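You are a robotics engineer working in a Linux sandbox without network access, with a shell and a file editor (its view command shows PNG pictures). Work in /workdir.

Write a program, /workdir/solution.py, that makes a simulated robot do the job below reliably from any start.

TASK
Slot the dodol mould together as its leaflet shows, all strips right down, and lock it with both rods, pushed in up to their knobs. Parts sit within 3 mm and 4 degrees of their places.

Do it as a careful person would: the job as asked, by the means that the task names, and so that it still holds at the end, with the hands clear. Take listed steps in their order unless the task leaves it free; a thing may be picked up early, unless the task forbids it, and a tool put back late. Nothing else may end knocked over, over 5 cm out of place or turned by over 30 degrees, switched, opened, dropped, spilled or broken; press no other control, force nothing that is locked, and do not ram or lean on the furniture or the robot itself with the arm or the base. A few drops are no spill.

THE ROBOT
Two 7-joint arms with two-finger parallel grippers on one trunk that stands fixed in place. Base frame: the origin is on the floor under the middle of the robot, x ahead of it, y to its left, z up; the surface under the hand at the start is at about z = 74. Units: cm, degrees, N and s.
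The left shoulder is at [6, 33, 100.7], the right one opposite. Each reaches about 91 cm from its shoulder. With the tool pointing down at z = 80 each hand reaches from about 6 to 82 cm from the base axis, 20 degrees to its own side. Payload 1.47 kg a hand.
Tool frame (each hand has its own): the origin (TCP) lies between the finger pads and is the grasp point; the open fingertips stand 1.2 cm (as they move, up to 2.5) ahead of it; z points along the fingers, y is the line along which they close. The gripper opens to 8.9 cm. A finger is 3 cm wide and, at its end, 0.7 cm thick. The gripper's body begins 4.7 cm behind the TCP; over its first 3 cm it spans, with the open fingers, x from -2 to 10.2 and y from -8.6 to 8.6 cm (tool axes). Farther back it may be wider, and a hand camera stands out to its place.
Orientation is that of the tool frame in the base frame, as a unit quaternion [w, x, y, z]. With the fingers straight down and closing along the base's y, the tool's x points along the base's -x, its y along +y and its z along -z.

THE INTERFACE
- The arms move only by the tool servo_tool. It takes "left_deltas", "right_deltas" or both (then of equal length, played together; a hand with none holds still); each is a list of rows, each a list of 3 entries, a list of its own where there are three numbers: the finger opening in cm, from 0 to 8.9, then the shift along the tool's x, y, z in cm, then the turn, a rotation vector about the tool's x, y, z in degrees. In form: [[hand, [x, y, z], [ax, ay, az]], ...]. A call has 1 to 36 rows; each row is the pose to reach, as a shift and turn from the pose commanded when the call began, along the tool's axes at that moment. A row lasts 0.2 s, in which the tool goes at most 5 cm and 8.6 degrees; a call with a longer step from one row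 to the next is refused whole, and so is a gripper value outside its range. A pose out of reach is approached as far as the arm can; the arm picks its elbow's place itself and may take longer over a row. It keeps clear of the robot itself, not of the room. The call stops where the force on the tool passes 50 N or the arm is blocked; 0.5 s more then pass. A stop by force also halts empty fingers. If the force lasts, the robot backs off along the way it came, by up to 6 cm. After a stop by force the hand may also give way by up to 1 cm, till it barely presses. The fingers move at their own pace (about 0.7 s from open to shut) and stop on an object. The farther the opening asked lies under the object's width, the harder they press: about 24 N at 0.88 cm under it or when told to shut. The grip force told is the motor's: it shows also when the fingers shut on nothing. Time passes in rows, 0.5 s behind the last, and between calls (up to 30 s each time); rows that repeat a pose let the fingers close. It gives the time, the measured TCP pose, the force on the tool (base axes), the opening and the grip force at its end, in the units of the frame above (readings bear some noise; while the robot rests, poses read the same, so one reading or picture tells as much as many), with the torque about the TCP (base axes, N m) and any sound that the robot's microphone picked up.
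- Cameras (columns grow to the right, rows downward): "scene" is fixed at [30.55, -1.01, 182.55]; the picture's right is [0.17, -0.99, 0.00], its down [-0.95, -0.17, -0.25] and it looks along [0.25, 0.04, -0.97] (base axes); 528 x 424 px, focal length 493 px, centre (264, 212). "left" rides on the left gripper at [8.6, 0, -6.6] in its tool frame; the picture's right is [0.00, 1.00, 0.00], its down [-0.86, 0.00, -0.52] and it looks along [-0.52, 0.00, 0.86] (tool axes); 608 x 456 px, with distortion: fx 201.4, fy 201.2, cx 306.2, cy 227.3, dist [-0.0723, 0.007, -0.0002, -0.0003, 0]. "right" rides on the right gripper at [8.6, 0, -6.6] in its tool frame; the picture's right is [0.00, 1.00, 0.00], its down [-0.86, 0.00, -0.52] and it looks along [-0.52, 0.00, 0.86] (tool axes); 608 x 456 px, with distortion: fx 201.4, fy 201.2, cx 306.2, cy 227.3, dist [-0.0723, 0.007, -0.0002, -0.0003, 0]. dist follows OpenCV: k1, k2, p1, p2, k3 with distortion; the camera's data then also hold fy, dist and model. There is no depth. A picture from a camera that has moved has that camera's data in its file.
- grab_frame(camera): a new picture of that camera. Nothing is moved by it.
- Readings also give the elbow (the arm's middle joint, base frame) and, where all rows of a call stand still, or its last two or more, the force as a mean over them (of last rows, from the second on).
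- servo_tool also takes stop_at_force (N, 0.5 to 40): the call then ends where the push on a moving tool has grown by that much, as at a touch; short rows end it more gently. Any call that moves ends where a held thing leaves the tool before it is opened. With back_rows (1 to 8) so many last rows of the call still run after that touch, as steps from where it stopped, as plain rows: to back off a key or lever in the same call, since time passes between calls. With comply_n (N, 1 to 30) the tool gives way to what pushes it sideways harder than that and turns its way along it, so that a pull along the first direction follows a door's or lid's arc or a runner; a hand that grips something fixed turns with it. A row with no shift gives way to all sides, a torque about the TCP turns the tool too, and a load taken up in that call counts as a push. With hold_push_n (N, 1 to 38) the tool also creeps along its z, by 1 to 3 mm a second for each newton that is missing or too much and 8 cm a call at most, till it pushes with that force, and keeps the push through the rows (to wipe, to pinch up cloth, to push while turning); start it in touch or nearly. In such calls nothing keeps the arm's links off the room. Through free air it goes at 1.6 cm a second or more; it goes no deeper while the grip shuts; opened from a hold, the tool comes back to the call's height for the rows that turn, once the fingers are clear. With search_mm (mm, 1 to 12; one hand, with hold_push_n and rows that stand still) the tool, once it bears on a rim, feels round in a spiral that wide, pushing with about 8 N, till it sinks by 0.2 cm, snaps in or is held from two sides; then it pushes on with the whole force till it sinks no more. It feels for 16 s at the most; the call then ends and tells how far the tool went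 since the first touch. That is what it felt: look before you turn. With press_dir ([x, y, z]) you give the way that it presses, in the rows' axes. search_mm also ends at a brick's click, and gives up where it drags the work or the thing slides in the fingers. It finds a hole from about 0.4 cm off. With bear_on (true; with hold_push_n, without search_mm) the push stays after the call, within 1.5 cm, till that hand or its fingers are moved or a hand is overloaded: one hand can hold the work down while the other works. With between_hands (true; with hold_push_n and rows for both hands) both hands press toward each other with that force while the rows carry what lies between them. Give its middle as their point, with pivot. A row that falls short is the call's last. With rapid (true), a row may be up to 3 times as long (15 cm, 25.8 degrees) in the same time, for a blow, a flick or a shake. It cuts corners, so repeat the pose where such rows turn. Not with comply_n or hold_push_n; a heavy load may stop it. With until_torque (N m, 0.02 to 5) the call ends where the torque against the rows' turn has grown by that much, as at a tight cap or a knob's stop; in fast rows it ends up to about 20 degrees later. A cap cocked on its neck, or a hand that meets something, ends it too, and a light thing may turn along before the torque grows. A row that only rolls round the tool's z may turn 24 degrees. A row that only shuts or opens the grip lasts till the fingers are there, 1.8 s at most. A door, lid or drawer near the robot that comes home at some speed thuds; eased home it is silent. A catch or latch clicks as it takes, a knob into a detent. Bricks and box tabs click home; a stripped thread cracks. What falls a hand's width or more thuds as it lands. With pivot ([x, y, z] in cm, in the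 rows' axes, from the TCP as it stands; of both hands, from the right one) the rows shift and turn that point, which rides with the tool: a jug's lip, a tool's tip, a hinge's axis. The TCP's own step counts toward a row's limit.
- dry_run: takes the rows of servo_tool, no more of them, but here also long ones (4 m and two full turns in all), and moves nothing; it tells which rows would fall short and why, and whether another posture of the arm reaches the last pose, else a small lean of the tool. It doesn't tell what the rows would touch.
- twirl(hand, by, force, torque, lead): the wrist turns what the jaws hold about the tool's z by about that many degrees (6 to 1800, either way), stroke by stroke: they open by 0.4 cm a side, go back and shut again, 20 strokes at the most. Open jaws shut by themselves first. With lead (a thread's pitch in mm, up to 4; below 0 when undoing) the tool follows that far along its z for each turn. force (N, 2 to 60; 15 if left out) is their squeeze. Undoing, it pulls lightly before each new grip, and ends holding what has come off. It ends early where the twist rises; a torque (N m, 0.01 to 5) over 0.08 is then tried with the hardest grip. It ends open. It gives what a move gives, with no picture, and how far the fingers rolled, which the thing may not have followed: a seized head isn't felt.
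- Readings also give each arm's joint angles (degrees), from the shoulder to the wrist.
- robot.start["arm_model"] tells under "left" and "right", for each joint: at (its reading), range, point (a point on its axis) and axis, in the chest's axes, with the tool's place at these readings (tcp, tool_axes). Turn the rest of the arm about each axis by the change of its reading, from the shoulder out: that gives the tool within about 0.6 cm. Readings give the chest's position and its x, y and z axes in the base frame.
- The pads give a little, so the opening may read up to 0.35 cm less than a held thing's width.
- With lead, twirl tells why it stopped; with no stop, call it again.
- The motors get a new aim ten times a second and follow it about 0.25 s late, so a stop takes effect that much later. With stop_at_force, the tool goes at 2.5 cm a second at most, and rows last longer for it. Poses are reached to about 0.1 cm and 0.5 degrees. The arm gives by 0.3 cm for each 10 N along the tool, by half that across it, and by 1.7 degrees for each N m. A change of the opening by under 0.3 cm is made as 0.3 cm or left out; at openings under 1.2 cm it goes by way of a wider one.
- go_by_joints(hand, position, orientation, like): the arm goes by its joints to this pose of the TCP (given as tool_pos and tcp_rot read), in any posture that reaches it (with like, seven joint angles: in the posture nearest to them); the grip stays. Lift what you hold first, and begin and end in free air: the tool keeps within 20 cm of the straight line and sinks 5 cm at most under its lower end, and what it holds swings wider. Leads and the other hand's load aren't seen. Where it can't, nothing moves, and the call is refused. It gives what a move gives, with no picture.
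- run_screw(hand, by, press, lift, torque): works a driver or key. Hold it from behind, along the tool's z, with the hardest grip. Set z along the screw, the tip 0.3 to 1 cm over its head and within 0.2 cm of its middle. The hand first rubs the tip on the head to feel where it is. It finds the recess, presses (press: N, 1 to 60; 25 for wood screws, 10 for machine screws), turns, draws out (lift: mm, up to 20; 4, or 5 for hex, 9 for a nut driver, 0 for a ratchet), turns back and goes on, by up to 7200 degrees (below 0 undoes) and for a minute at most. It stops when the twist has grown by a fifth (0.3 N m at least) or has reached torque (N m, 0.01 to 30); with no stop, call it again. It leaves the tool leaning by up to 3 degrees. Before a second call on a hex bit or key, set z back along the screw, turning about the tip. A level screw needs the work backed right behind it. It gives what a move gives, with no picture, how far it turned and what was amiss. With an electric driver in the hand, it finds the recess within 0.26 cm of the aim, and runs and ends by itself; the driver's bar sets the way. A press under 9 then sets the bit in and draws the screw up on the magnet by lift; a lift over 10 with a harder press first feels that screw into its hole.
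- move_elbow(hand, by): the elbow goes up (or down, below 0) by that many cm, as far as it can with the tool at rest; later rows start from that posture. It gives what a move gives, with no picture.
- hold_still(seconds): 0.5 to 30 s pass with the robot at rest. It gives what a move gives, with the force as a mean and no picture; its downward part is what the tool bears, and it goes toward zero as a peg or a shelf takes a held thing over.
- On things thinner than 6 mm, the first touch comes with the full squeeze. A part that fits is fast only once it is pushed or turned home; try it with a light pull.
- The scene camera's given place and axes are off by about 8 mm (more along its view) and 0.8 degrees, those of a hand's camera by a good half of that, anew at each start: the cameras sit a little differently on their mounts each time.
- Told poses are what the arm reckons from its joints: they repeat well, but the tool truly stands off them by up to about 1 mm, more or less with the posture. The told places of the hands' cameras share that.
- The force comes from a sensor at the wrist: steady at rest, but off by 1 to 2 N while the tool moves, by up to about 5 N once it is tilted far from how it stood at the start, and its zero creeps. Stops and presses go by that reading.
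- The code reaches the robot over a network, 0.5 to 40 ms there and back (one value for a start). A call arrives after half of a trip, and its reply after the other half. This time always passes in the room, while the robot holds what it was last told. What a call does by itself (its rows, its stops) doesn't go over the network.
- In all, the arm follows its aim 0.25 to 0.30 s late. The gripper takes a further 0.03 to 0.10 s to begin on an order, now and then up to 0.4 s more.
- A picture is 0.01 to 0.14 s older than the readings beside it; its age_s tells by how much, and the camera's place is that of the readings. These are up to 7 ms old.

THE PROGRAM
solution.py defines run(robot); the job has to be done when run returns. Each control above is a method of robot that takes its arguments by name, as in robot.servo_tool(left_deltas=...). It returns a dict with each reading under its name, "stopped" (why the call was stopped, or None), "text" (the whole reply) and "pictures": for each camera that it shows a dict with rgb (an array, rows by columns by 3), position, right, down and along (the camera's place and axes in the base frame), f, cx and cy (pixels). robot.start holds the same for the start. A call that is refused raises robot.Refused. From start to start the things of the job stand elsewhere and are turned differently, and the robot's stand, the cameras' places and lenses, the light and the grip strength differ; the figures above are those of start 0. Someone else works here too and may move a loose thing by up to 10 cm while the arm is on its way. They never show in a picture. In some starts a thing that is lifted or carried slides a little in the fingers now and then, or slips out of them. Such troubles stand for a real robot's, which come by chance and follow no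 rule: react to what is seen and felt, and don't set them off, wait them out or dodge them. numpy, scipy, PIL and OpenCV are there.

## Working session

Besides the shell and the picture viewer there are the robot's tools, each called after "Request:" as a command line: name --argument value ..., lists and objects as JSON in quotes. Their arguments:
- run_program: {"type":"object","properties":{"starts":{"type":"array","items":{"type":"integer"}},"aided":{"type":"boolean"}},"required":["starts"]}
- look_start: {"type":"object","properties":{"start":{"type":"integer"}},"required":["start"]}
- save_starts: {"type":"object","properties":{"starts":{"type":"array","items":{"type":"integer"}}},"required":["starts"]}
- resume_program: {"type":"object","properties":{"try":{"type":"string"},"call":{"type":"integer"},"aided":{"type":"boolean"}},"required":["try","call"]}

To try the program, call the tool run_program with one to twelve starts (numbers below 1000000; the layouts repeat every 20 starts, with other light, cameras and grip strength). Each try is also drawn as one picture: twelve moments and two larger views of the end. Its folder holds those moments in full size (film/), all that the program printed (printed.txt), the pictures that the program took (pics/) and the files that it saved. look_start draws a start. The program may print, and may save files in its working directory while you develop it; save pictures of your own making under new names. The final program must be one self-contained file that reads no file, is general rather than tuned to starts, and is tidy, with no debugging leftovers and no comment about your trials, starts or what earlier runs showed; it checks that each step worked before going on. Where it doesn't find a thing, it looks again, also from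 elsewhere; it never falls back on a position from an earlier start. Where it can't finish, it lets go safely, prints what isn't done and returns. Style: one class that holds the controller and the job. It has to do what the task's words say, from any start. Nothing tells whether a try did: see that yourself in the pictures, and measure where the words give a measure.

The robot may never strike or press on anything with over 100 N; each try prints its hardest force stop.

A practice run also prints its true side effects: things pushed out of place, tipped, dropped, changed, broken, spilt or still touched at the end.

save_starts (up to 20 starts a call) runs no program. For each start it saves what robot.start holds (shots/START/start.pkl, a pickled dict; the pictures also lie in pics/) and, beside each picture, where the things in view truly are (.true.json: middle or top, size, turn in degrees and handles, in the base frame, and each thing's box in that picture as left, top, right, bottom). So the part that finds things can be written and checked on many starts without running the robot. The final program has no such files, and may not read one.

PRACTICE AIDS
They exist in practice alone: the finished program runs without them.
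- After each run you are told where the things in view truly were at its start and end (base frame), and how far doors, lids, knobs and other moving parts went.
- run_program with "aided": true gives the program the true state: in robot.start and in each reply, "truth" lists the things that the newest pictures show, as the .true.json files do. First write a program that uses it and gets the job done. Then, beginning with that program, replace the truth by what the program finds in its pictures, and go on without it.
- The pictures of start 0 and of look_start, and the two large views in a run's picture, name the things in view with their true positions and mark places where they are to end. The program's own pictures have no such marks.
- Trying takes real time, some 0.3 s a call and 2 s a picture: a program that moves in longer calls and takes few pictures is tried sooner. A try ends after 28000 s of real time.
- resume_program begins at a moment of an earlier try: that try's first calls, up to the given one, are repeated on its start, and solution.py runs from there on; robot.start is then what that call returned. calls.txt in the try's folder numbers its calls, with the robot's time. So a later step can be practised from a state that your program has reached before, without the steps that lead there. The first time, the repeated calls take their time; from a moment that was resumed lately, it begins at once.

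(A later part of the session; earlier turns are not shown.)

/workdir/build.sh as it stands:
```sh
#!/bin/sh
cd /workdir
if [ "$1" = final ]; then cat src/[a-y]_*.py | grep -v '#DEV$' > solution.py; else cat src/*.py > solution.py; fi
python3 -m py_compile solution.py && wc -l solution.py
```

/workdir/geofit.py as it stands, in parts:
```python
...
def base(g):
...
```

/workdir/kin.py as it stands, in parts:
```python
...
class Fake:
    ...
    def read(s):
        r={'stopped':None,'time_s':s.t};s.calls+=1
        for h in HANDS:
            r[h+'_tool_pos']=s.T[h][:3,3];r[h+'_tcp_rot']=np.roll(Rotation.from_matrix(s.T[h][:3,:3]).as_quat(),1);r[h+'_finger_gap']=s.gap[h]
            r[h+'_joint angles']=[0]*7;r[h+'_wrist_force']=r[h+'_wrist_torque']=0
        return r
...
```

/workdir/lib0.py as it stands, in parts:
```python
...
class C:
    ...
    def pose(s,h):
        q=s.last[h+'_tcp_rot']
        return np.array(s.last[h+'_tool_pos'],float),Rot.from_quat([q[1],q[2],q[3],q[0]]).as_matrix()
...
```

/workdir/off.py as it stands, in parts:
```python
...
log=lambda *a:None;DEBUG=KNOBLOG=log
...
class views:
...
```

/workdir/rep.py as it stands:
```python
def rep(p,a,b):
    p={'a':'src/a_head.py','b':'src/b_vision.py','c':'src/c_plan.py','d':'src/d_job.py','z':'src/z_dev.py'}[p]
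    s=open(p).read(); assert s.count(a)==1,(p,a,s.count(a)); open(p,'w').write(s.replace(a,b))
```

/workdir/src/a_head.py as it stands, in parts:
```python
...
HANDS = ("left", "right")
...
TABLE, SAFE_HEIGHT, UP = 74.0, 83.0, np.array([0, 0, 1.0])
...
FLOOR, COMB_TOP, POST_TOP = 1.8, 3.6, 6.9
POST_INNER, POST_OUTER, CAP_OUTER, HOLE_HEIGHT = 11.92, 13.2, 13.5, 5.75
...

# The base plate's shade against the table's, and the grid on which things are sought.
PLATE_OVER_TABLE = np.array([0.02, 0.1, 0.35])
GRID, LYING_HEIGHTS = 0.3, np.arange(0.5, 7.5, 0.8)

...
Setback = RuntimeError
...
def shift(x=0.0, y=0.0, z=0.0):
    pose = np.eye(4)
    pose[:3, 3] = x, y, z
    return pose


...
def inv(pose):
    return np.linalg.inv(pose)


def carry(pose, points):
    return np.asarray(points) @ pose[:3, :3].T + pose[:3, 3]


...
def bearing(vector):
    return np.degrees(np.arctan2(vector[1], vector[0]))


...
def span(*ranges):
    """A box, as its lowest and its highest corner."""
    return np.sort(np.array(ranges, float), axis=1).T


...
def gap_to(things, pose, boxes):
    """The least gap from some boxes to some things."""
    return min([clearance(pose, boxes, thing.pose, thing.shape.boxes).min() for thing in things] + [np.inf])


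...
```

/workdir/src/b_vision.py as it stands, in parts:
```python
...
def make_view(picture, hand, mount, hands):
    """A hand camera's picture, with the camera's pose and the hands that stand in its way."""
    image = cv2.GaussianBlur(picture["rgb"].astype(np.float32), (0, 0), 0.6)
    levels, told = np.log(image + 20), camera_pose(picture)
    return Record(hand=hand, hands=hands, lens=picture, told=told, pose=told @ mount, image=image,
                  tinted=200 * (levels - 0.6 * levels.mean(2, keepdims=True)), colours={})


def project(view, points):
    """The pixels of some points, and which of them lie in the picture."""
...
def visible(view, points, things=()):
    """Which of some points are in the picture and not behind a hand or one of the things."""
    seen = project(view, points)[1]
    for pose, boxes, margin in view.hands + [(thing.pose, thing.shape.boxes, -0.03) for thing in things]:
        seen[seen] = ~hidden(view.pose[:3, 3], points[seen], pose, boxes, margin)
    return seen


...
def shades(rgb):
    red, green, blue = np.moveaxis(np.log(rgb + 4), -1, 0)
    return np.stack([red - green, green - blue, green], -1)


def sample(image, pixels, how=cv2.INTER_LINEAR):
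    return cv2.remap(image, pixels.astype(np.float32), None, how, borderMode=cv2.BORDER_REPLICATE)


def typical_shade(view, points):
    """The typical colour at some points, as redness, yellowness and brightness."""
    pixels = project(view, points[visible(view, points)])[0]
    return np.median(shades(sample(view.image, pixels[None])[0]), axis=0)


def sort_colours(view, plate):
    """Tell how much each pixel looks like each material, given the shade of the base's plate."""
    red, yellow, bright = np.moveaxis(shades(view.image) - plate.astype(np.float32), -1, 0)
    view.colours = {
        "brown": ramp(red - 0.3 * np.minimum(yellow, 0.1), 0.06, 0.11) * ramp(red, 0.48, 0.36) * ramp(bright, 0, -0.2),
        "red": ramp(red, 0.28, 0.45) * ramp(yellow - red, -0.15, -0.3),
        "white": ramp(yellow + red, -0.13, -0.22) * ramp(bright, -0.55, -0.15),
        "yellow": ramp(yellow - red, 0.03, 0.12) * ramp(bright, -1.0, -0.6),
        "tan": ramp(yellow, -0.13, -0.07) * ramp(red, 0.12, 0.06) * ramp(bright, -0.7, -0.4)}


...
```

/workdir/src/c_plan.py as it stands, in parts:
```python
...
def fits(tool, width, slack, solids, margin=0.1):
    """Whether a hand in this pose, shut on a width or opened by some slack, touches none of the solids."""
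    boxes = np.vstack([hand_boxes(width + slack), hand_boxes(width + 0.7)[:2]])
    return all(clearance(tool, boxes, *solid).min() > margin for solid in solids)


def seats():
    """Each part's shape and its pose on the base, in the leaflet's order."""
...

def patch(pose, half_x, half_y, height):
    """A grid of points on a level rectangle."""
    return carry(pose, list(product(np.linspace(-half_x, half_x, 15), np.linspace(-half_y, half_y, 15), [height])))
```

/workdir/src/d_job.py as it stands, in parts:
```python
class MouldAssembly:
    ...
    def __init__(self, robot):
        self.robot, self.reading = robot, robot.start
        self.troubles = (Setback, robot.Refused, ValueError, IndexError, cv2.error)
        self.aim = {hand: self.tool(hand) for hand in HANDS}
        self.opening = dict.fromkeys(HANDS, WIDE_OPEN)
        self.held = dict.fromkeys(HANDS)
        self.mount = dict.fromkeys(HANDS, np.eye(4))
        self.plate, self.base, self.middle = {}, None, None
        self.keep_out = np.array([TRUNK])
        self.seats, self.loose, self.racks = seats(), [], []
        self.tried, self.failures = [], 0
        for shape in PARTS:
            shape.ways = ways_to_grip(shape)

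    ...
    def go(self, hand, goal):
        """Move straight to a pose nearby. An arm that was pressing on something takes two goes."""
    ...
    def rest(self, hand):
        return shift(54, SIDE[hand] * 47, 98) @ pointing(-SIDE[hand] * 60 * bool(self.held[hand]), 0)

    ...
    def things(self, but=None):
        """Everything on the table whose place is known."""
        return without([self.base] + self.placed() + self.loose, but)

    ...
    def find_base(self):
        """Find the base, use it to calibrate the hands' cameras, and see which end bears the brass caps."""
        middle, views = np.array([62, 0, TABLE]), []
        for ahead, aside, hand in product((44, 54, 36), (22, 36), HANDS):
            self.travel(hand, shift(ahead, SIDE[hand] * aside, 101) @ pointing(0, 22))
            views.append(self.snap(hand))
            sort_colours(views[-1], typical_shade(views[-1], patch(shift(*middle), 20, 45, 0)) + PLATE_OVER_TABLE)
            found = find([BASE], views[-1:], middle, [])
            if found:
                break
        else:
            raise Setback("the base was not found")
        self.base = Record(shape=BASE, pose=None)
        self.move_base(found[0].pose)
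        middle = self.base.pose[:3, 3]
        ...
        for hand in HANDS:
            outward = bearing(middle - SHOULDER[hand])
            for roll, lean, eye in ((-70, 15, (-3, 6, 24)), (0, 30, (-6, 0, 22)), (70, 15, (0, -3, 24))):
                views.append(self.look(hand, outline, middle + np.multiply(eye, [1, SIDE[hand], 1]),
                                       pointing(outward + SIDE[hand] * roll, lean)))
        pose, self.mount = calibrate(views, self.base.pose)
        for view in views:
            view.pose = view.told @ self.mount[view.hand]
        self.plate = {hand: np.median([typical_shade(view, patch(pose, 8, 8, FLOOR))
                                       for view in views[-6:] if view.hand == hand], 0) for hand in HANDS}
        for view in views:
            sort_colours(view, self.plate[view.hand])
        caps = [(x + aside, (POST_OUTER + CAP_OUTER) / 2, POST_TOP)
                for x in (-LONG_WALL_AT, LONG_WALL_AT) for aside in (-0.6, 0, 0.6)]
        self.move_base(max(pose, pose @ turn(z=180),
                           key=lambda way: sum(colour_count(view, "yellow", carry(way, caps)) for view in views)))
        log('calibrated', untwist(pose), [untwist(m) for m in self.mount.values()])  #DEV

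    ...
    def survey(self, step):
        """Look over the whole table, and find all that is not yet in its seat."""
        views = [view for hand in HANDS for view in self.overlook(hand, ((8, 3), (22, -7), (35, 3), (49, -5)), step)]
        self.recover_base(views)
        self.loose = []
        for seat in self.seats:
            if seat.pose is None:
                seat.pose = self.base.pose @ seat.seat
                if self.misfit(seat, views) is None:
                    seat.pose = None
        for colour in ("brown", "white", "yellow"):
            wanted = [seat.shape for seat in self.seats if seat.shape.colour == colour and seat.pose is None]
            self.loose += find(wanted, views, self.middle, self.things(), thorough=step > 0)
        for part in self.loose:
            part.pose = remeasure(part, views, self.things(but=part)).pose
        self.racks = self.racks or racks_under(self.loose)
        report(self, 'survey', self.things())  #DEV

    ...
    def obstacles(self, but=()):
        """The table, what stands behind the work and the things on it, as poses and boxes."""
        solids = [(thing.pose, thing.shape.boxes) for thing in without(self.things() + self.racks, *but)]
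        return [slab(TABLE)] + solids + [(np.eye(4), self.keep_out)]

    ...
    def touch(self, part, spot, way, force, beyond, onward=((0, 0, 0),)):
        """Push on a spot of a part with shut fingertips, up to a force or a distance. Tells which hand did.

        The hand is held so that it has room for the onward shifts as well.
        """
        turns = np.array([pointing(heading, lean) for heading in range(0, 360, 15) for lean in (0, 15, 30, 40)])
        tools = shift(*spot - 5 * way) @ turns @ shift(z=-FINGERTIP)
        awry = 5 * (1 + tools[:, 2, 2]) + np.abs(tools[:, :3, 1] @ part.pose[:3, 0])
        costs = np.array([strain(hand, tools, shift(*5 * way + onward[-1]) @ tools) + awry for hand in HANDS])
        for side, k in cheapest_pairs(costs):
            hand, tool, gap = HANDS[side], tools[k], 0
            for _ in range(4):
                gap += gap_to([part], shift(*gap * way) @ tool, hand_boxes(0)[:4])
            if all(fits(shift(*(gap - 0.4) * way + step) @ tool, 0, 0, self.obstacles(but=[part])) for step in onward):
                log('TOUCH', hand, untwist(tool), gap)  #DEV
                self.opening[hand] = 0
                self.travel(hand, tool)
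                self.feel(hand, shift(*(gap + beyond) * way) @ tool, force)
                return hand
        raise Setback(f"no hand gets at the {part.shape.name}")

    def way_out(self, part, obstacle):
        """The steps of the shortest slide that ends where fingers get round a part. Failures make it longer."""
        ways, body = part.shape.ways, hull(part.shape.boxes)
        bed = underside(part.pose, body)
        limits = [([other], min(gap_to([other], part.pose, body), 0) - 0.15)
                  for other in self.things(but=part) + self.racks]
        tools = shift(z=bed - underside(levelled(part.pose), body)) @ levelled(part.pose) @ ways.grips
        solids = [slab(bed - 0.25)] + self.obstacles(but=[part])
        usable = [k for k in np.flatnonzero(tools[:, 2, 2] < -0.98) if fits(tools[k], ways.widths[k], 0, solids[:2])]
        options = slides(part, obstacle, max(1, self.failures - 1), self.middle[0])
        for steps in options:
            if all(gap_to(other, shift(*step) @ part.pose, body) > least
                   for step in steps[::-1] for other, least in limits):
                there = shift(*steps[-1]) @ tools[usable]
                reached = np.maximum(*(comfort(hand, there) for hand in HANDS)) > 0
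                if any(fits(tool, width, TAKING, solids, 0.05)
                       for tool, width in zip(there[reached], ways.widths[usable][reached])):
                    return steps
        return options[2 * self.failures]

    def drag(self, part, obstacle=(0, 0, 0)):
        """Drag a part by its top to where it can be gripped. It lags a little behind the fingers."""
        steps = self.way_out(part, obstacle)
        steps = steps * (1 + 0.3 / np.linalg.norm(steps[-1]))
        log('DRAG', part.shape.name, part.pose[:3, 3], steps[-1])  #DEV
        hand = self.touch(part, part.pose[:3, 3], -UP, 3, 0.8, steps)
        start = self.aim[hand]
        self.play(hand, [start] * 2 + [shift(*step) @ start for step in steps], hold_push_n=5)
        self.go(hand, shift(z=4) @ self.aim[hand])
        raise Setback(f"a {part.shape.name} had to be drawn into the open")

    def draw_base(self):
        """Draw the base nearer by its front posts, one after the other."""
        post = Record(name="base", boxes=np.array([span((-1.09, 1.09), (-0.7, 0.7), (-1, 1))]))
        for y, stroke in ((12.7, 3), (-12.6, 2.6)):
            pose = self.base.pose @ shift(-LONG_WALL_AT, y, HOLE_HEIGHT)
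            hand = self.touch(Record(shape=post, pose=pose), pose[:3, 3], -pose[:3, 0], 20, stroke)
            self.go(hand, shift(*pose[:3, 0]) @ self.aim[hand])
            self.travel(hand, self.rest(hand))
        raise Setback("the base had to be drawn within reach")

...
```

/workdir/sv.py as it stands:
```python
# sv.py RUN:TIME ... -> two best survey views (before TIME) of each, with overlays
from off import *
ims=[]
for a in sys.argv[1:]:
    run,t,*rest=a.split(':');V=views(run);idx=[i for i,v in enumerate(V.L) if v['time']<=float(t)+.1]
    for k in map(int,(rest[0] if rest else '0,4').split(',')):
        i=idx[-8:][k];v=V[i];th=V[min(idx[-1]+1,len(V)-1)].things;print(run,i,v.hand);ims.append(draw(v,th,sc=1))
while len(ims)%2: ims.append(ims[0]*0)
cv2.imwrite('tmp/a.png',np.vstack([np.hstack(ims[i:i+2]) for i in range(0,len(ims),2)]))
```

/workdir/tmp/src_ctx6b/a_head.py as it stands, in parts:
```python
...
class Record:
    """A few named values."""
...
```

```bash
cd /workdir && ls shots | tr '\n' ' '; grep -E 'SETB|DRAG|TOUCH|survey short div|bearing|slip' runs/036_start82/log.txt | cut -c1-150 | head -50
```

```text
0 1 10 1000 1001 1002 1003 1004 1005 1006 1007 1008 1009 1010 1011 1012 1013 1014 1015 1016 1017 1018 1019 11 12 13 14 15 16 17 18 19 2 3 4 5 6 7 8 9  84.3   survey short divider [ 57.6  -36.52  76.82] yaw -0.6 tilt 0 share 0.71 
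 84.3   survey short divider [ 57.65 -27.31  76.83] yaw -0.5 tilt 0 share 0.67 
 84.3   survey short divider [ 57.79 -18.12  76.83] yaw -0.5 tilt 0 share 0.67 
308.8 SETBACK a short wall slipped out of the fingers
346.7   survey short divider [ 57.59 -36.54  76.83] yaw -0.5 tilt 1 share 0.71 
346.7   survey short divider [ 57.7  -27.31  76.84] yaw -0.5 tilt 0 share 0.68 
346.7   survey short divider [ 57.77 -18.13  76.84] yaw -0.5 tilt 0 share 0.66 
497.0 SETBACK a short divider slipped out of the fingers
535.0   survey short divider [ 56.92 -13.38  74.6 ] yaw -0.3 tilt 104 share 0.57 
535.0   survey short divider [ 57.58 -36.62  76.82] yaw -0.4 tilt 0 share 0.68 
535.0   survey short divider [ 57.8  -18.16  76.83] yaw -0.3 tilt 0 share 0.60 
609.4 DRAG short divider [ 56.92 -13.38  74.6 ] [ 0.01  2.4  -0.  ]
609.4 SETBACK no hand gets at the short divider
652.2   survey short divider [59.5   7.52 77.5 ] yaw -2.9 tilt 0 share 0.00 
652.2   survey short divider [59.27  3.02 77.5 ] yaw -2.9 tilt 0 share 0.00 
652.2   survey short divider [ 56.96 -13.38  74.58] yaw 179.6 tilt 104 share 0.66 
652.2 DRAG short divider [ 56.96 -13.38  74.58] [0.02 3.3  0.  ]
652.2 SETBACK no hand gets at the short divider
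709.1   survey short divider [59.5   7.49 77.5 ] yaw -2.9 tilt 0 share 0.00 
709.1   survey short divider [59.27  2.99 77.5 ] yaw -2.9 tilt 0 share 0.00 
709.1   survey short divider [ 56.94 -13.42  74.62] yaw 179.6 tilt 104 share 0.66 
709.1 DRAG short divider [ 56.94 -13.42  74.62] [-1.66  2.35  0.  ]
709.1 SETBACK no hand gets at the short divider
767.2   survey short divider [59.49  7.52 77.5 ] yaw -2.8 tilt 0 share 0.00 
767.2   survey short divider [59.27  3.02 77.5 ] yaw -2.8 tilt 0 share 0.00 
767.2   survey short divider [ 56.95 -13.39  74.6 ] yaw 179.6 tilt 104 share 0.65 
767.2 DRAG short divider [ 56.95 -13.39  74.6 ] [-1.07  3.29 -0.  ]
767.2 SETBACK no hand gets at the short divider
817.4   survey short divider [59.5   7.51 77.5 ] yaw -2.9 tilt 0 share 0.00 
817.4   survey short divider [59.27  3.01 77.5 ] yaw -2.9 tilt 0 share 0.00 
817.4   survey short divider [ 56.94 -13.38  74.6 ] yaw 179.6 tilt 104 share 0.64 
817.4 DRAG short divider [ 56.94 -13.38  74.6 ] [ 1.12  3.28 -0.  ]
817.4 SETBACK no hand gets at the short divider
873.4   survey short divider [59.49  7.49 77.5 ] yaw -2.9 tilt 0 share 0.00 
873.4   survey short divider [59.27  2.99 77.5 ] yaw -2.9 tilt 0 share 0.00 
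873.4   survey short divider [ 56.95 -13.4   74.61] yaw 179.7 tilt 104 share 0.68 
873.4 DRAG short divider [ 56.95 -13.4   74.61] [1.1  4.28 0.  ]
873.4 SETBACK no hand gets at the short divider
914.3   survey short divider [59.49  7.53 77.5 ] yaw -2.9 tilt 0 share 0.00 
914.3   survey short divider [59.26  3.03 77.5 ] yaw -2.9 tilt 0 share 0.00 
914.3   survey short divider [ 56.92 -13.37  74.6 ] yaw -0.4 tilt 104 share 0.68 
914.3 DRAG short divider [ 56.92 -13.37  74.6 ] [-6.3   0.05  0.  ]
914.3 TOUCH right [ 56.92 -13.37  82.1  180.     0.     0.  ] 4.566101607008221
938.6 SETBACK a short divider had to be drawn into the open
979.9   survey short divider [58.57  7.03 77.5 ] yaw -8.2 tilt 0 share 0.00 
979.9   survey short divider [57.92  2.56 77.5 ] yaw -8.2 tilt 0 share 0.00 
979.9   survey short divider [ 51.82 -13.33  74.63] yaw 177.5 tilt 102 share 0.66 
979.9 DRAG short divider [ 51.82 -13.33  74.63] [-2.99  4.38 -0.  ]
979.9 SETBACK no hand gets at the short divider
1030.7   survey short divider [58.57  7.02 77.5 ] yaw -8.3 tilt 0 share 0.00 
```

```bash
cd /workdir && python3 sv.py 036_start82:652.2:4,5 036_start82:979.9:4,5 && grep -E 'SETB|PICK short div|lifted|shut|astray' runs/036_start82/log.txt | awk '$1>470 && $1<500' | cut -c1-170
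```

```text
036_start82 111 right
036_start82 112 right
036_start82 159 right
036_start82 160 right
474.5    astray right [ 0.11 -0.05 -0.23 -0.03 -0.27  0.12] None [-0.4, -0.2, 4.0] 0.99
475.6    astray right [-0.13  0.01  0.19  0.12  0.11 -0.  ] None [0.9, 0.9, 2.2] 1.79
478.1 PICK short divider [ 57.7  -27.31  76.84] right [  0.    0.    2.3 180.    0.    0. ] 1.6
489.4    shut 0.48 [-0.2, 0.0, -0.1] [0.0, -0.03, -0.02]
490.5    lifted 0.48 [-0.1, 0.1, -0.7] [-0.1, -0.1, -0.2]
497.0    astray right [-1.54 16.73 -0.81 -1.45 -3.94 -3.8 ] stopped in row 8 (right hand): the held thing left the tool; the commanded pose is now the measured one [-0.3,
497.0 SETBACK a short divider slipped out of the fingers
```

View /workdir/tmp/a.png

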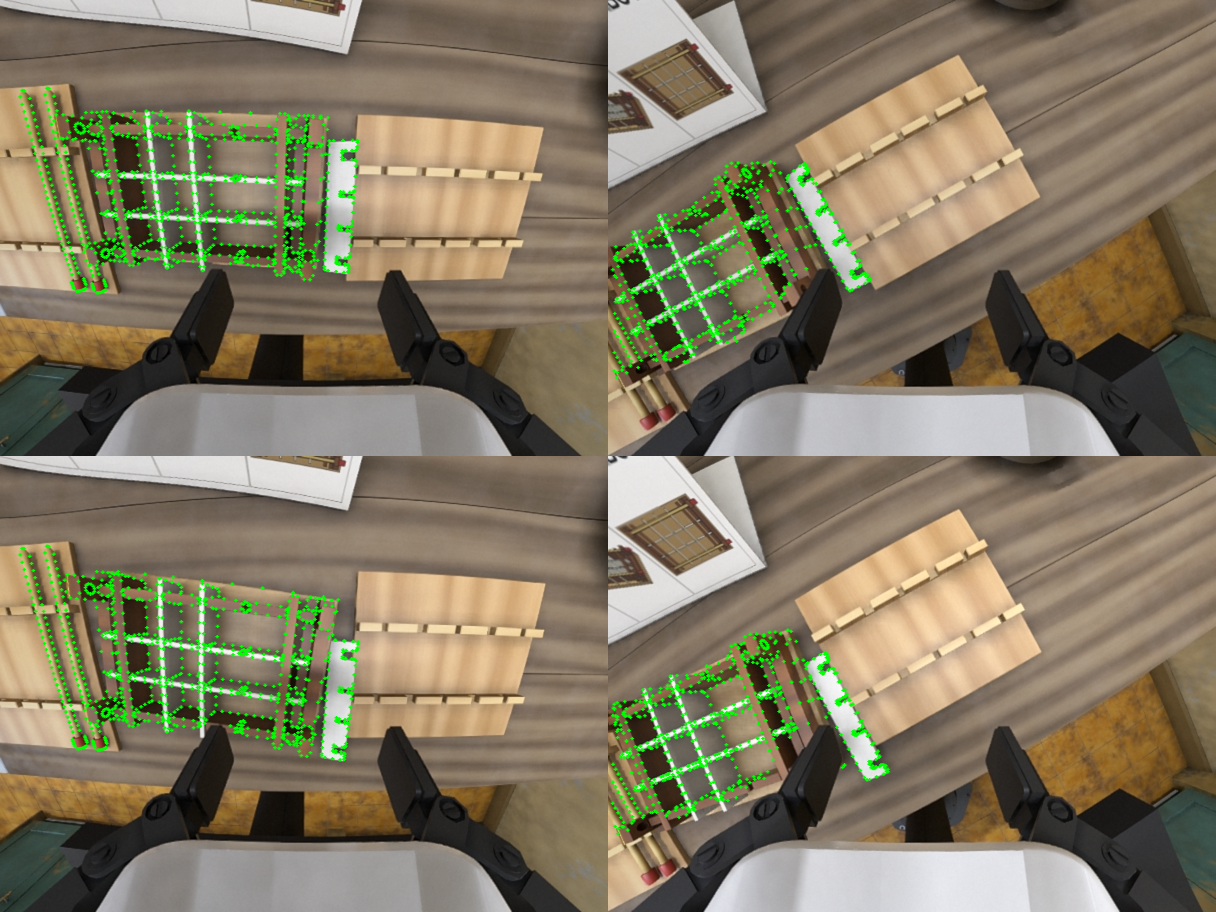

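```bash
cd /workdir && python3 - <<'E'
from rep import rep
rep('a','''# The base plate's shade against the table's, and the grid on which things are sought.
PLATE_OVER_TABLE = np.array([0.02, 0.1, 0.35])
''','''# The base plate's shade against the table's and the base's bars', and the grid on which things are sought.
PLATE_OVER_TABLE, PLATE_OVER_BARS = np.array([0.02, 0.1, 0.35]), np.array([-0.14, 0.06, 0.52])
''')
rep('b','''def typical_shade(view, points):
    """The typical colour at some points, as redness, yellowness and brightness."""
    pixels = project(view, points[visible(view, points)])[0]
    return np.median(shades(sample(view.image, pixels[None])[0]), axis=0)
''','''def typical_shade(views, points):
    """The typical colour at some points, as redness, yellowness and brightness."""
    colours = [sample(view.image, project(view, points)[0][None])[0][visible(view, points)] for view in views]
    return np.median(shades(np.vstack(colours)), axis=0)


def plate_shade(views, base):
    """The shade of the base's plate. As it may be overexposed, its bars and the table tell of it too."""
    bars = np.vstack([patch(base @ shift(y=end * 12.65), 5, 0.4, 3.81) for end in (-1, 1)])
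    table = np.vstack([patch(base @ shift(side * 13), 1.5, 10, 0) for side in (-1, 1)])
    return np.median([typical_shade(views, patch(base, 8, 8, FLOOR)), typical_shade(views, bars) + PLATE_OVER_BARS,
                      typical_shade(views, table) + PLATE_OVER_TABLE], axis=0)
''')
rep('b','''    red, yellow, bright = np.moveaxis(shades(view.image) - plate.astype(np.float32), -1, 0)
''','''    red, yellow, bright = np.moveaxis(shades(view.image) - plate.astype(np.float32), -1, 0)
    overexposed = view.image[..., 0] > 247
    red = np.where(overexposed, np.maximum(red, 0.6 * np.minimum(yellow, 0)), red)
''')
rep('d',"typical_shade(views[-1], patch(","typical_shade(views[-1:], patch(")
rep('d','''        self.plate = {hand: np.median([typical_shade(view, patch(pose, 8, 8, FLOOR))
                                       for view in views[-6:] if view.hand == hand], 0) for hand in HANDS}
''','''        self.plate = {hand: plate_shade([view for view in views[-6:] if view.hand == hand], pose) for hand in HANDS}
''')
s=open('src/c_plan.py').read();i=s.index('\n\ndef patch(');blk=s[i:];open('src/c_plan.py','w').write(s[:i])
rep('b','\n\ndef typical_shade(',blk+'\n\ndef typical_shade(')
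E
./build.sh
cat > t43.py <<'E'
# t43.py RUN:gain[:r,g,b] ...: replay find_base + first survey with changed exposure
import os
os.environ['OMP_NUM_THREADS']=os.environ['OPENBLAS_NUM_THREADS']='1'
from off import *
exec(open('src/d_job.py').read())
cv2.setNumThreads(1);keep=report=log
class J(MouldAssembly):
    def __init__(s,L,g):
        s.L=L;s.g=g;s.i=0;s.mount=dict.fromkeys(HANDS,np.eye(4));s.plate,s.base,s.middle={},None,None;s.seats,s.loose,s.racks=seats(),[],[]
    def travel(s,*a,**k):pass
    def snap_from(s,hand,*a):return s.snap(hand)
    def snap(s,hand):
        v=s.L[s.i];s.i+=1;assert v['hand']==hand,'first sight failed';p=dict(v['pic']);p['rgb']=np.clip(cv2.imdecode(p['rgb'],1)*s.g,0,255).round()
        w=make_view(p,hand,s.mount[hand],v['hands'])
        if s.plate:sort_colours(w,s.plate[hand])
        return w
def one(a):
    run,g,*c=a.split(':');V=views(run);g=float(g)*np.array(c[0].split(',') if c else [1,1,1],float)
    T=float([l for l in open(glob.glob(f'runs/{run}*')[0]+'/log.txt') if 'survey base' in l][0].split()[0]);n=sum(v['time']<=T+.1 for v in V.L);ref=V[n].things
    j=J(V.L,g)
    try:
        j.find_base();j.survey(0)
    except Exception as e: return a+' FAIL %r'%e
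    bad=[(t.shape.name,t.pose[:3,3].round(1)) for t in j.things() if not any(r.shape is t.shape and np.abs(r.pose[:3,3]-t.pose[:3,3]).max()<.25 for r in ref)]
    miss=[r.shape.name for r in ref if not any(r.shape is t.shape and np.abs(r.pose[:3,3]-t.pose[:3,3]).max()<.25 for t in j.things())]
    return '%s n%d yaw%.0f %s %s minshare %.2f mincol %.2f new %s miss %s'%(a,len(j.things()),bearing(j.base.pose[:,0]),j.plate['left'],j.plate['right'],min(t.share for t in j.loose),min(t.coloured for t in j.loose),bad,miss)
if __name__=='__main__':
    from multiprocessing import Pool
    with Pool(2) as p:
        for r in p.imap(one,sys.argv[1:]):print(r,flush=True)
E
time python3 t43.py 036_start108:1 036_start108:1.1 036_start108:1.2 030_start70:1 030_start70:1.15 030_start70:1.3 030_start64:1.15 030_start64:1.3 035_start91:1 035_start91:0.7 035_start91:0.5 035_start80:1:0.85,1,1.15 035_start80:1.2:1.15,1,0.85 035_start84:1.3:0.9,1,1.1
```

```text
1908 solution.py
036_start108:1 n12 yaw4 [0.15 0.29 5.25] [0.21 0.33 5.41] minshare 0.55 mincol 0.88 new [('short wall', array([ 68. , -37.4,  76.9])), ('short wall', array([ 61.6, -48.4,  75.7]))] miss []
036_start108:1.1 n12 yaw4 [0.15 0.29 5.34] [0.21 0.33 5.51] minshare 0.51 mincol 0.83 new [('short wall', array([ 68. , -37.4,  76.9])), ('short wall', array([ 61.6, -48.4,  75.7]))] miss []
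036_start108:1.2 n12 yaw4 [0.15 0.3  5.43] [0.21 0.33 5.56] minshare 0.52 mincol 0.76 new [('short wall', array([ 68. , -37.4,  76.9])), ('short wall', array([ 61.6, -48.4,  75.7]))] miss []
030_start70:1 n12 yaw4 [0.16 0.3  5.36] [0.24 0.33 5.24] minshare 0.54 mincol 0.60 new [] miss []
030_start70:1.15 n12 yaw4 [0.16 0.3  5.5 ] [0.25 0.33 5.37] minshare 0.54 mincol 0.60 new [] miss []
030_start70:1.3 n12 yaw4 [0.15 0.29 5.56] [0.25 0.32 5.49] minshare 0.54 mincol 0.61 new [] miss []
030_start64:1.15 n12 yaw1 [0.36 0.38 5.3 ] [0.15 0.23 5.49] minshare 0.51 mincol 0.79 new [] miss []
030_start64:1.3 n12 yaw1 [0.36 0.38 5.42] [0.15 0.23 5.56] minshare 0.47 mincol 0.76 new [] miss []
035_start91:1 n12 yaw4 [0.1  0.2  5.02] [0.17 0.23 5.17] minshare 0.51 mincol 0.59 new [] miss []
035_start91:0.7 n12 yaw4 [0.1  0.2  4.68] [0.17 0.23 4.83] minshare 0.49 mincol 0.59 new [] miss []
035_start91:0.5 n12 yaw4 [0.1  0.2  4.36] [0.17 0.23 4.51] minshare 0.46 mincol 0.58 new [] miss []
035_start80:1:0.85,1,1.15 n12 yaw-6 [-0.01  0.12  5.06] [-0.04  0.12  5.03] minshare 0.56 mincol 0.71 new [] miss []
035_start80:1.2:1.15,1,0.85 n12 yaw-6 [0.28 0.41 5.24] [0.25 0.41 5.21] minshare 0.56 mincol 0.71 new [] miss []
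035_start84:1.3:0.9,1,1.1 n12 yaw1 [0.07 0.2  5.5 ] [0.06 0.18 5.53] minshare 0.58 mincol 0.83 new [] miss []
real	2m55.373s
user	5m40.279s
sys	0m5.087s
```

```bash
cd /workdir; sed -i "s/min(t.coloured for t in j.loose),bad,miss)/min(t.coloured for t in j.loose),bad,miss)+str([(t.shape.name,t.pose[:3,3].round(),round(float(t.coloured),2),round(float(t.share),2)) for t in j.loose if t.coloured<.75 or t.share<.5])/" t43.py; time python3 t43.py 030_start70:1 035_start91:1 035_start80:1 035_start90:1 036_start110:1 030_start71:1 035_start93:1 030_start73:1 018_start31:1 018_start30:1 019_start50:1 022_start51:1 022_start55:1 022_start58:1 019_start43:1 019_start40:1 | sed 's/array//g; s/np.float64//g' | cut -c1-250
```

```text
030_start70:1 n12 yaw4 [0.16 0.3  5.36] [0.24 0.33 5.24] minshare 0.54 mincol 0.60 new [] miss [][('long wall', ([58., 48., 74.]), 0.6, 0.54)]
035_start91:1 n12 yaw4 [0.1  0.2  5.02] [0.17 0.23 5.17] minshare 0.51 mincol 0.59 new [] miss [][('long wall', ([46., 52., 76.]), 0.59, 0.54)]
035_start80:1 n12 yaw-6 [0.14 0.25 5.06] [0.12 0.25 5.03] minshare 0.56 mincol 0.71 new [] miss [][('long wall', ([55., 53., 74.]), 0.71, 0.57)]
035_start90:1 n12 yaw4 [0.12 0.21 5.13] [0.15 0.25 5.22] minshare 0.51 mincol 0.61 new [('long divider', ([63.3, 44.3, 76.8]))] miss ['long divider'][('long wall', ([58., 48., 74.]), 0.61, 0.51)]
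036_start110:1 n12 yaw4 [0.18 0.27 5.18] [0.17 0.27 5.28] minshare 0.52 mincol 0.64 new [] miss [][('long wall', ([58., 48., 74.]), 0.64, 0.52)]
030_start71:1 n12 yaw4 [0.18 0.29 5.23] [0.14 0.27 5.14] minshare 0.49 mincol 0.58 new [] miss [][('short wall', ([ 34., -26.,  74.]), 0.92, 0.49), ('long wall', ([46., 52., 76.]), 0.58, 0.54)]
035_start93:1 n12 yaw6 [0.15 0.23 5.26] [0.11 0.18 5.29] minshare 0.54 mincol 0.79 new [('rod', ([64.4, 21.9, 76. ]))] miss ['rod'][]
030_start73:1 n12 yaw6 [0.14 0.26 5.2 ] [0.15 0.26 5.25] minshare 0.51 mincol 0.85 new [] miss [][]
018_start31:1 n12 yaw4 [0.14 0.26 5.24] [0.07 0.22 5.15] minshare 0.51 mincol 0.60 new [] miss [][('long wall', ([46., 52., 76.]), 0.6, 0.6)]
018_start30:1 n12 yaw4 [0.19 0.24 5.14] [0.17 0.26 5.19] minshare 0.53 mincol 0.60 new [('rod', ([64.4, 23.3, 75.7]))] miss ['rod'][('long wall', ([58., 48., 74.]), 0.6, 0.53)]
019_start50:1 n12 yaw4 [0.09 0.23 5.27] [0.12 0.23 5.44] minshare 0.57 mincol 0.62 new [('short divider', ([ 61. , -36. ,  77.1]))] miss ['long divider'][('long wall', ([58., 48., 74.]), 0.62, 0.57)]
022_start51:1 n12 yaw4 [0.15 0.25 5.08] [0.18 0.3  5.05] minshare 0.45 mincol 0.61 new [] miss [][('short wall', ([ 34., -26.,  74.]), 0.93, 0.45), ('long wall', ([46., 52., 76.]), 0.61, 0.57)]
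022_start55:1 n12 yaw-7 [0.06 0.19 5.08] [0.12 0.24 5.13] minshare 0.58 mincol 0.58 new [] miss [][('long wall', ([53., 41., 76.]), 0.58, 0.58)]
022_start58:1 n12 yaw2 [0.14 0.25 5.37] [0.12 0.26 5.15] minshare 0.56 mincol 0.58 new [] miss [][('long wall', ([52., 51., 76.]), 0.58, 0.59)]
019_start43:1 n12 yaw-6 [0.15 0.27 5.02] [0.2  0.27 5.26] minshare 0.57 mincol 0.85 new [] miss [][]
019_start40:1 n12 yaw-6 [0.24 0.35 5.23] [0.2  0.31 5.12] minshare 0.54 mincol 0.71 new [] miss [][('long wall', ([55., 53., 74.]), 0.71, 0.54)]
real	3m23.361s
user	6m33.356s
sys	0m5.621s
```

```bash
cd /workdir && python3 - <<'E'
from rep import rep
rep('d','''        for colour in ("brown", "white", "yellow"):
            wanted = [seat.shape for seat in self.seats if seat.shape.colour == colour and seat.pose is None]
''','''        for colour in ("brown", "white", "brown", "yellow"):
            wanted = [seat.shape for seat in self.seats if seat.shape.colour == colour and seat.pose is None]
            self.loose = [part for part in self.loose if part.shape.colour != colour]
''')
rep('d','''        """Look over the whole table, and find all that is not yet in its seat."""''','''        """Look over the whole table, and find all that is not yet in its seat.

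        Walls and dividers hide each other, so the walls are sought again once the dividers are known.
        """''')
E
./build.sh; time python3 t43.py 030_start70:1 035_start91:1 035_start80:1 035_start90:1 030_start71:1 018_start31:1 022_start51:1 022_start55:1 022_start58:1 036_start108:1 035_start84:1 036_start82:1 | sed 's/array//g; s/np.float64//g' | cut -c1-250
```

```text
1912 solution.py
030_start70:1 n12 yaw4 [0.16 0.3  5.36] [0.24 0.33 5.24] minshare 0.54 mincol 0.85 new [] miss [][]
035_start91:1 n12 yaw4 [0.1  0.2  5.02] [0.17 0.23 5.17] minshare 0.52 mincol 0.88 new [] miss [][]
035_start80:1 n12 yaw-6 [0.14 0.25 5.06] [0.12 0.25 5.03] minshare 0.56 mincol 0.93 new [] miss [][]
035_start90:1 n12 yaw4 [0.12 0.21 5.13] [0.15 0.25 5.22] minshare 0.59 mincol 0.86 new [('long divider', ([63.3, 44.3, 76.8]))] miss ['long divider'][]
030_start71:1 n12 yaw4 [0.18 0.29 5.23] [0.14 0.27 5.14] minshare 0.50 mincol 0.78 new [] miss [][]
018_start31:1 n12 yaw4 [0.14 0.26 5.24] [0.07 0.22 5.15] minshare 0.52 mincol 0.86 new [] miss [][]
022_start51:1 n12 yaw4 [0.15 0.25 5.08] [0.18 0.3  5.05] minshare 0.46 mincol 0.86 new [] miss [][('short wall', ([ 34., -26.,  74.]), 0.94, 0.46)]
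022_start55:1 n12 yaw-7 [0.06 0.19 5.08] [0.12 0.24 5.13] minshare 0.62 mincol 0.83 new [] miss [][]
022_start58:1 n12 yaw2 [0.14 0.25 5.37] [0.12 0.26 5.15] minshare 0.56 mincol 0.82 new [] miss [][]
036_start108:1 n12 yaw4 [0.15 0.29 5.25] [0.21 0.33 5.41] minshare 0.55 mincol 0.90 new [('short wall', ([ 68. , -37.4,  76.9])), ('short wall', ([ 61.6, -48.4,  75.7]))] miss [][]
035_start84:1 n12 yaw1 [0.18 0.29 5.25] [0.17 0.28 5.28] minshare 0.58 mincol 0.91 new [] miss [][]
036_start82:1 n12 yaw-3 [0.11 0.22 5.34] [0.14 0.25 5.22] minshare 0.50 mincol 0.87 new [] miss [][]
real	3m16.091s
user	6m22.402s
sys	0m5.152s
```

```bash
cd /workdir && python3 - <<'E'
from rep import rep
rep('d','''        self.tried, self.failures = [], 0
        for shape''','''        self.tried, self.failures, self.pushed = [], 0, 0
        for shape''')
rep('d','''            if all(fits(shift(*(gap - 0.4) * way + step) @ tool, 0, 0, self.obstacles(but=[part])) for step in onward):
''','''            steps = [0 * way] + [(gap - 0.4) * way + step for step in onward]
            if all(fits(shift(*step) @ tool, 0, 0, self.obstacles(but=[part])) for step in steps):
''')
rep('d','''        """The steps of the shortest slide that ends where fingers get round a part. Failures make it longer."""''',
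'''        """The steps of the shortest slide that ends where fingers get round a part. Failures make it longer.

        If there is none, the base makes way, or else one slide after the other is tried.
        """''')
rep('d','''        return options[2 * self.failures]
''','''        self.push_base_from(part)
        return options[2 * self.failures]
''')
rep('d','''        hand = self.touch(part, part.pose[:3, 3], -UP, 3, 0.8, steps)
''','''        hand = self.touch(part, part.pose[:3, 3], -UP, 3, 0.8, steps - 0.3 * UP)
''')
rep('d','''    def draw_base(self):
''','''    def push_base_from(self, part):
        """If a part is hemmed in at one of the base's ends, push the base a little way off, but only once."""
        along = carry(inv(self.base.pose), part.pose[:3, 3])[1]
        end = np.sign(along)
        if abs(along) > POST_OUTER and gap_to([self.base], part.pose, part.shape.boxes) < 2.5 and end != self.pushed:
            self.pushed += end
            bar = Record(name="base", boxes=np.array([span((-9, 9), (-0.75, 0.75), (0, 1))]))
            pose = self.base.pose @ shift(0, end * 12.67, 2.8)
            hand = self.touch(Record(shape=bar, pose=pose), pose[:3, 3], -end * pose[:3, 1], 20, 4)
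            self.go(hand, shift(*end * pose[:3, 1]) @ self.aim[hand])
            self.travel(hand, self.rest(hand))
            raise Setback(f"the base had to be pushed away from a {part.shape.name}")

    def draw_base(self):
''')
E
sed -i 's/; LOW = \[.*$/; LOW = []/' src/z_dev.py; ./build.sh; awk '$0~/53[0-9]\.[0-9]|49[0-9]\.|50[0-9]\./' runs/036_start82/calls.txt | cut -c1-90 | head -14; grep -E 'aim tip|OFFSET|advanced' runs/036_start110/log.txt runs/036_start87/log.txt | cut -d: -f2 | cut -c1-80
```

```text
1930 solution.py
251 490.5 s servo_tool
252 494.9 s servo_tool
253 497.0 s servo_tool
254 497.9 s servo_tool
255 499.7 s servo_tool
256 500.7 s servo_tool
257 504.0 s servo_tool
258 507.2 s servo_tool
259 507.2 s grab_frame
270 530.6 s servo_tool
271 530.6 s grab_frame
272 535.0 s servo_tool
273 535.0 s grab_frame
676.8 OFFSET (0, 0, -0.2)
696.6    advanced 0 -0.00 [-0.2, 0.4, 0.2] [-0.07, -0.05, -0.03]
702.4    aim tip [ 0.24  0.02 -1.41]
708.8    aim tip [-0.03  0.   -0.04]
712.9    advanced 0 0.33 [-0.8, -3.9, 0.7] [-0.09, -0.04, 0.01]
822.3 OFFSET (0.2, 0, -0.15)
842.3    advanced 0 -0.01 [-1.5, -1.2, 0.3] [0.05, 0.0, 0.06]
848.0    aim tip [ 0.25  0.01 -0.55]
853.6    aim tip [-0.05  0.   -0.17]
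858.1    advanced 0 0.33 [-0.1, -0.6, 0.3] [-0.03, 0.01, 0.03]
636.1 OFFSET (0, 0, -0.2)
656.0    advanced 0 -0.01 [0.1, -0.3, 0.8] [-0.02, 0.04, 0.02]
661.5    aim tip [-0.22  0.01 -0.74]
667.2    aim tip [ 0.1   0.   -0.06]
671.3    advanced 0 0.27 [-2.3, -3.5, 1.2] [-0.09, 0.09, 0.05]
836.5 OFFSET (0.2, 0, -0.15)
856.4    advanced 0 0.04 [-2.6, -1.3, 0.9] [-0.14, 0.08, 0.13]
862.9    aim tip [ 0.16  0.   -0.07]
867.2    advanced 0 0.31 [-0.6, -1.0, 0.6] [-0.1, -0.02, -0.01]
```

Request:
resume_program --try "036_start82" --call 273 --aided false

```text
start 82: the program ran to its end; ended at 1261 s after 316 calls; force stops 0; side effects: none; picture: runs/038_start82/film.png
truly, at the start (base frame, cm): mould base middle [59.3, 3.0, 77.5], turned -93.0 degrees; long divider middle [58.7, 43.9, 76.9], turned -1.0 degrees; long mould wall middle [58.6, 39.4, 76.9], turned -1.0 degrees; long mould wall middle [58.6, 34.9, 76.9], turned -1.0 degrees; long divider middle [58.5, 30.9, 76.9], turned -1.0 degrees; short divider middle [57.9, -18.1, 76.9], turned 0.0 degrees; short mould wall middle [57.8, -22.7, 76.9], turned 0.0 degrees; short divider middle [57.8, -27.3, 76.9], turned 0.0 degrees; short mould wall middle [52.1, -31.7, 76.9], turned -8.0 degrees; short divider middle [57.8, -36.5, 76.9], turned 0.0 degrees; locking rod middle [58.5, 26.6, 75.6], turned 179.0 degrees; locking rod middle [58.5, 22.9, 75.6], turned 179.0 degrees; mould strip board middle [57.8, -27.3, 75.1], turned -90.0 degrees; mould rod board middle [58.6, 33.4, 75.1], turned -91.0 degrees
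truly, at the end (base frame, cm): mould base middle [59.3, 3.0, 77.5], turned -93.0 degrees; long divider middle [57.1, 3.2, 77.5], turned -93.0 degrees; long mould wall middle [52.3, 3.4, 77.5], turned -93.0 degrees; long mould wall middle [66.3, 2.8, 77.5], turned -93.0 degrees; long divider middle [61.6, 3.0, 77.5], turned -93.0 degrees; short divider middle [59.4, 3.1, 77.5], turned -3.0 degrees; short mould wall middle [59.7, 12.3, 77.5], turned -2.0 degrees; short divider middle [57.0, -13.4, 74.7], turned 0.0 degrees; short mould wall middle [58.9, -6.2, 77.5], turned -2.0 degrees; short divider middle [59.6, 7.6, 77.5], turned -3.0 degrees; locking rod middle [58.5, 26.6, 75.6], turned 179.0 degrees; locking rod middle [58.5, 22.9, 75.6], turned 179.0 degrees; mould rod board middle [58.6, 33.4, 75.1], turned -91.0 degrees; mould strip board middle [57.8, -27.4, 75.1], turned -90.0 degrees; stirrer pan middle [78.0, -56.5, 77.6], turned -90.0 degrees; blue syrup pan middle [79.0, 63.0, 77.7], turned 0.0 degrees
Setback: no hand gets at the short divider
Setback: no hand gets at the short divider
Setback: no hand gets at the short divider
Setback: no hand gets at the short divider
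Setback: no hand gets at the short divider
Setback: no hand gets at the short divider
Setback: no hand gets at the short divider
Setback: no hand gets at the short divider
Setback: no hand gets at the short divider
Setback: no hand gets at the short divider
Not in place: short divider, rod, rod
```

```bash
cd /workdir; ls -d runs/03[6-9]*; grep -E 'SETB|DRAG|TOUCH|survey (base|short div)' runs/038_start82/log.txt | cut -c1-130 | head -24; grep -n -A24 'def way_out' src/d_job.py
```

```text
runs/036_start108
runs/036_start110
runs/036_start82
runs/036_start87
runs/038_start82
617.2   survey base [59.27  3.02 74.  ] yaw -2.9 tilt 0 share 0.00 
617.2   survey short divider [ 56.92 -13.39  74.69] yaw -0.3 tilt 105 share 0.58 
617.2   survey short divider [ 57.63 -36.63  76.85] yaw -0.4 tilt 0 share 0.70 
617.2   survey short divider [ 57.79 -18.18  76.92] yaw -0.3 tilt 0 share 0.59 
787.7 DRAG short divider [ 56.92 -13.39  74.69] [-6.3   0.04 -0.  ]
787.7 SETBACK no hand gets at the short divider
830.6   survey base [59.26  2.99 74.  ] yaw -2.9 tilt 0 share 0.00 
830.6   survey short divider [59.48  7.5  77.5 ] yaw -2.9 tilt 0 share 0.00 
830.6   survey short divider [59.26  2.99 77.5 ] yaw -2.9 tilt 0 share 0.00 
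830.6   survey short divider [ 56.94 -13.41  74.68] yaw 179.7 tilt 104 share 0.65 
830.6 DRAG short divider [ 56.94 -13.41  74.68] [-6.3   0.03  0.  ]
830.6 SETBACK no hand gets at the short divider
885.2   survey base [59.26  3.01 74.  ] yaw -2.9 tilt 0 share 0.00 
885.2   survey short divider [59.49  7.52 77.5 ] yaw -2.9 tilt 0 share 0.00 
885.2   survey short divider [59.26  3.01 77.5 ] yaw -2.9 tilt 0 share 0.00 
885.2   survey short divider [ 56.93 -13.39  74.68] yaw -0.4 tilt 104 share 0.66 
885.2 DRAG short divider [ 56.93 -13.39  74.68] [-6.3   0.04 -0.  ]
885.2 SETBACK no hand gets at the short divider
937.4   survey base [59.27  3.02 74.  ] yaw -2.9 tilt 0 share 0.00 
937.4   survey short divider [59.5   7.52 77.5 ] yaw -2.9 tilt 0 share 0.00 
937.4   survey short divider [59.27  3.02 77.5 ] yaw -2.9 tilt 0 share 0.00 
937.4   survey short divider [ 56.93 -13.38  74.66] yaw 179.7 tilt 104 share 0.69 
937.4 DRAG short divider [ 56.93 -13.38  74.66] [-6.3   0.03  0.  ]
937.4 SETBACK no hand gets at the short divider
542:    def way_out(self, part, obstacle):
543-        """The steps of the shortest slide that ends where fingers get round a part. Failures make it longer.
544-
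545-        If there is none, the base makes way, or else one slide after the other is tried.
546-        """
547-        ways, body = part.shape.ways, hull(part.shape.boxes)
548-        bed = underside(part.pose, body)
549-        limits = [([other], min(gap_to([other], part.pose, body), 0) - 0.15)
550-                  for other in self.things(but=part) + self.racks]
551-        tools = shift(z=bed - underside(levelled(part.pose), body)) @ levelled(part.pose) @ ways.grips
552-        solids = [slab(bed - 0.25)] + self.obstacles(but=[part])
553-        usable = [k for k in np.flatnonzero(tools[:, 2, 2] < -0.98) if fits(tools[k], ways.widths[k], 0, solids[:2])]
554-        options = slides(part, obstacle, max(1, self.failures - 1), self.middle[0])
555-        for steps in options:
556-            if all(gap_to(other, shift(*step) @ part.pose, body) > least
557-                   for step in steps[::-1] for other, least in limits):
558-                there = shift(*steps[-1]) @ tools[usable]
559-                reached = np.maximum(*(comfort(hand, there) for hand in HANDS)) > 0
560-                if any(fits(tool, width, TAKING, solids, 0.05)
561-                       for tool, width in zip(there[reached], ways.widths[usable][reached])):
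562-                    return steps
563-        self.push_base_from(part)
564-        return options[2 * self.failures]
565-
566-    def drag(self, part, obstacle=(0, 0, 0)):
```

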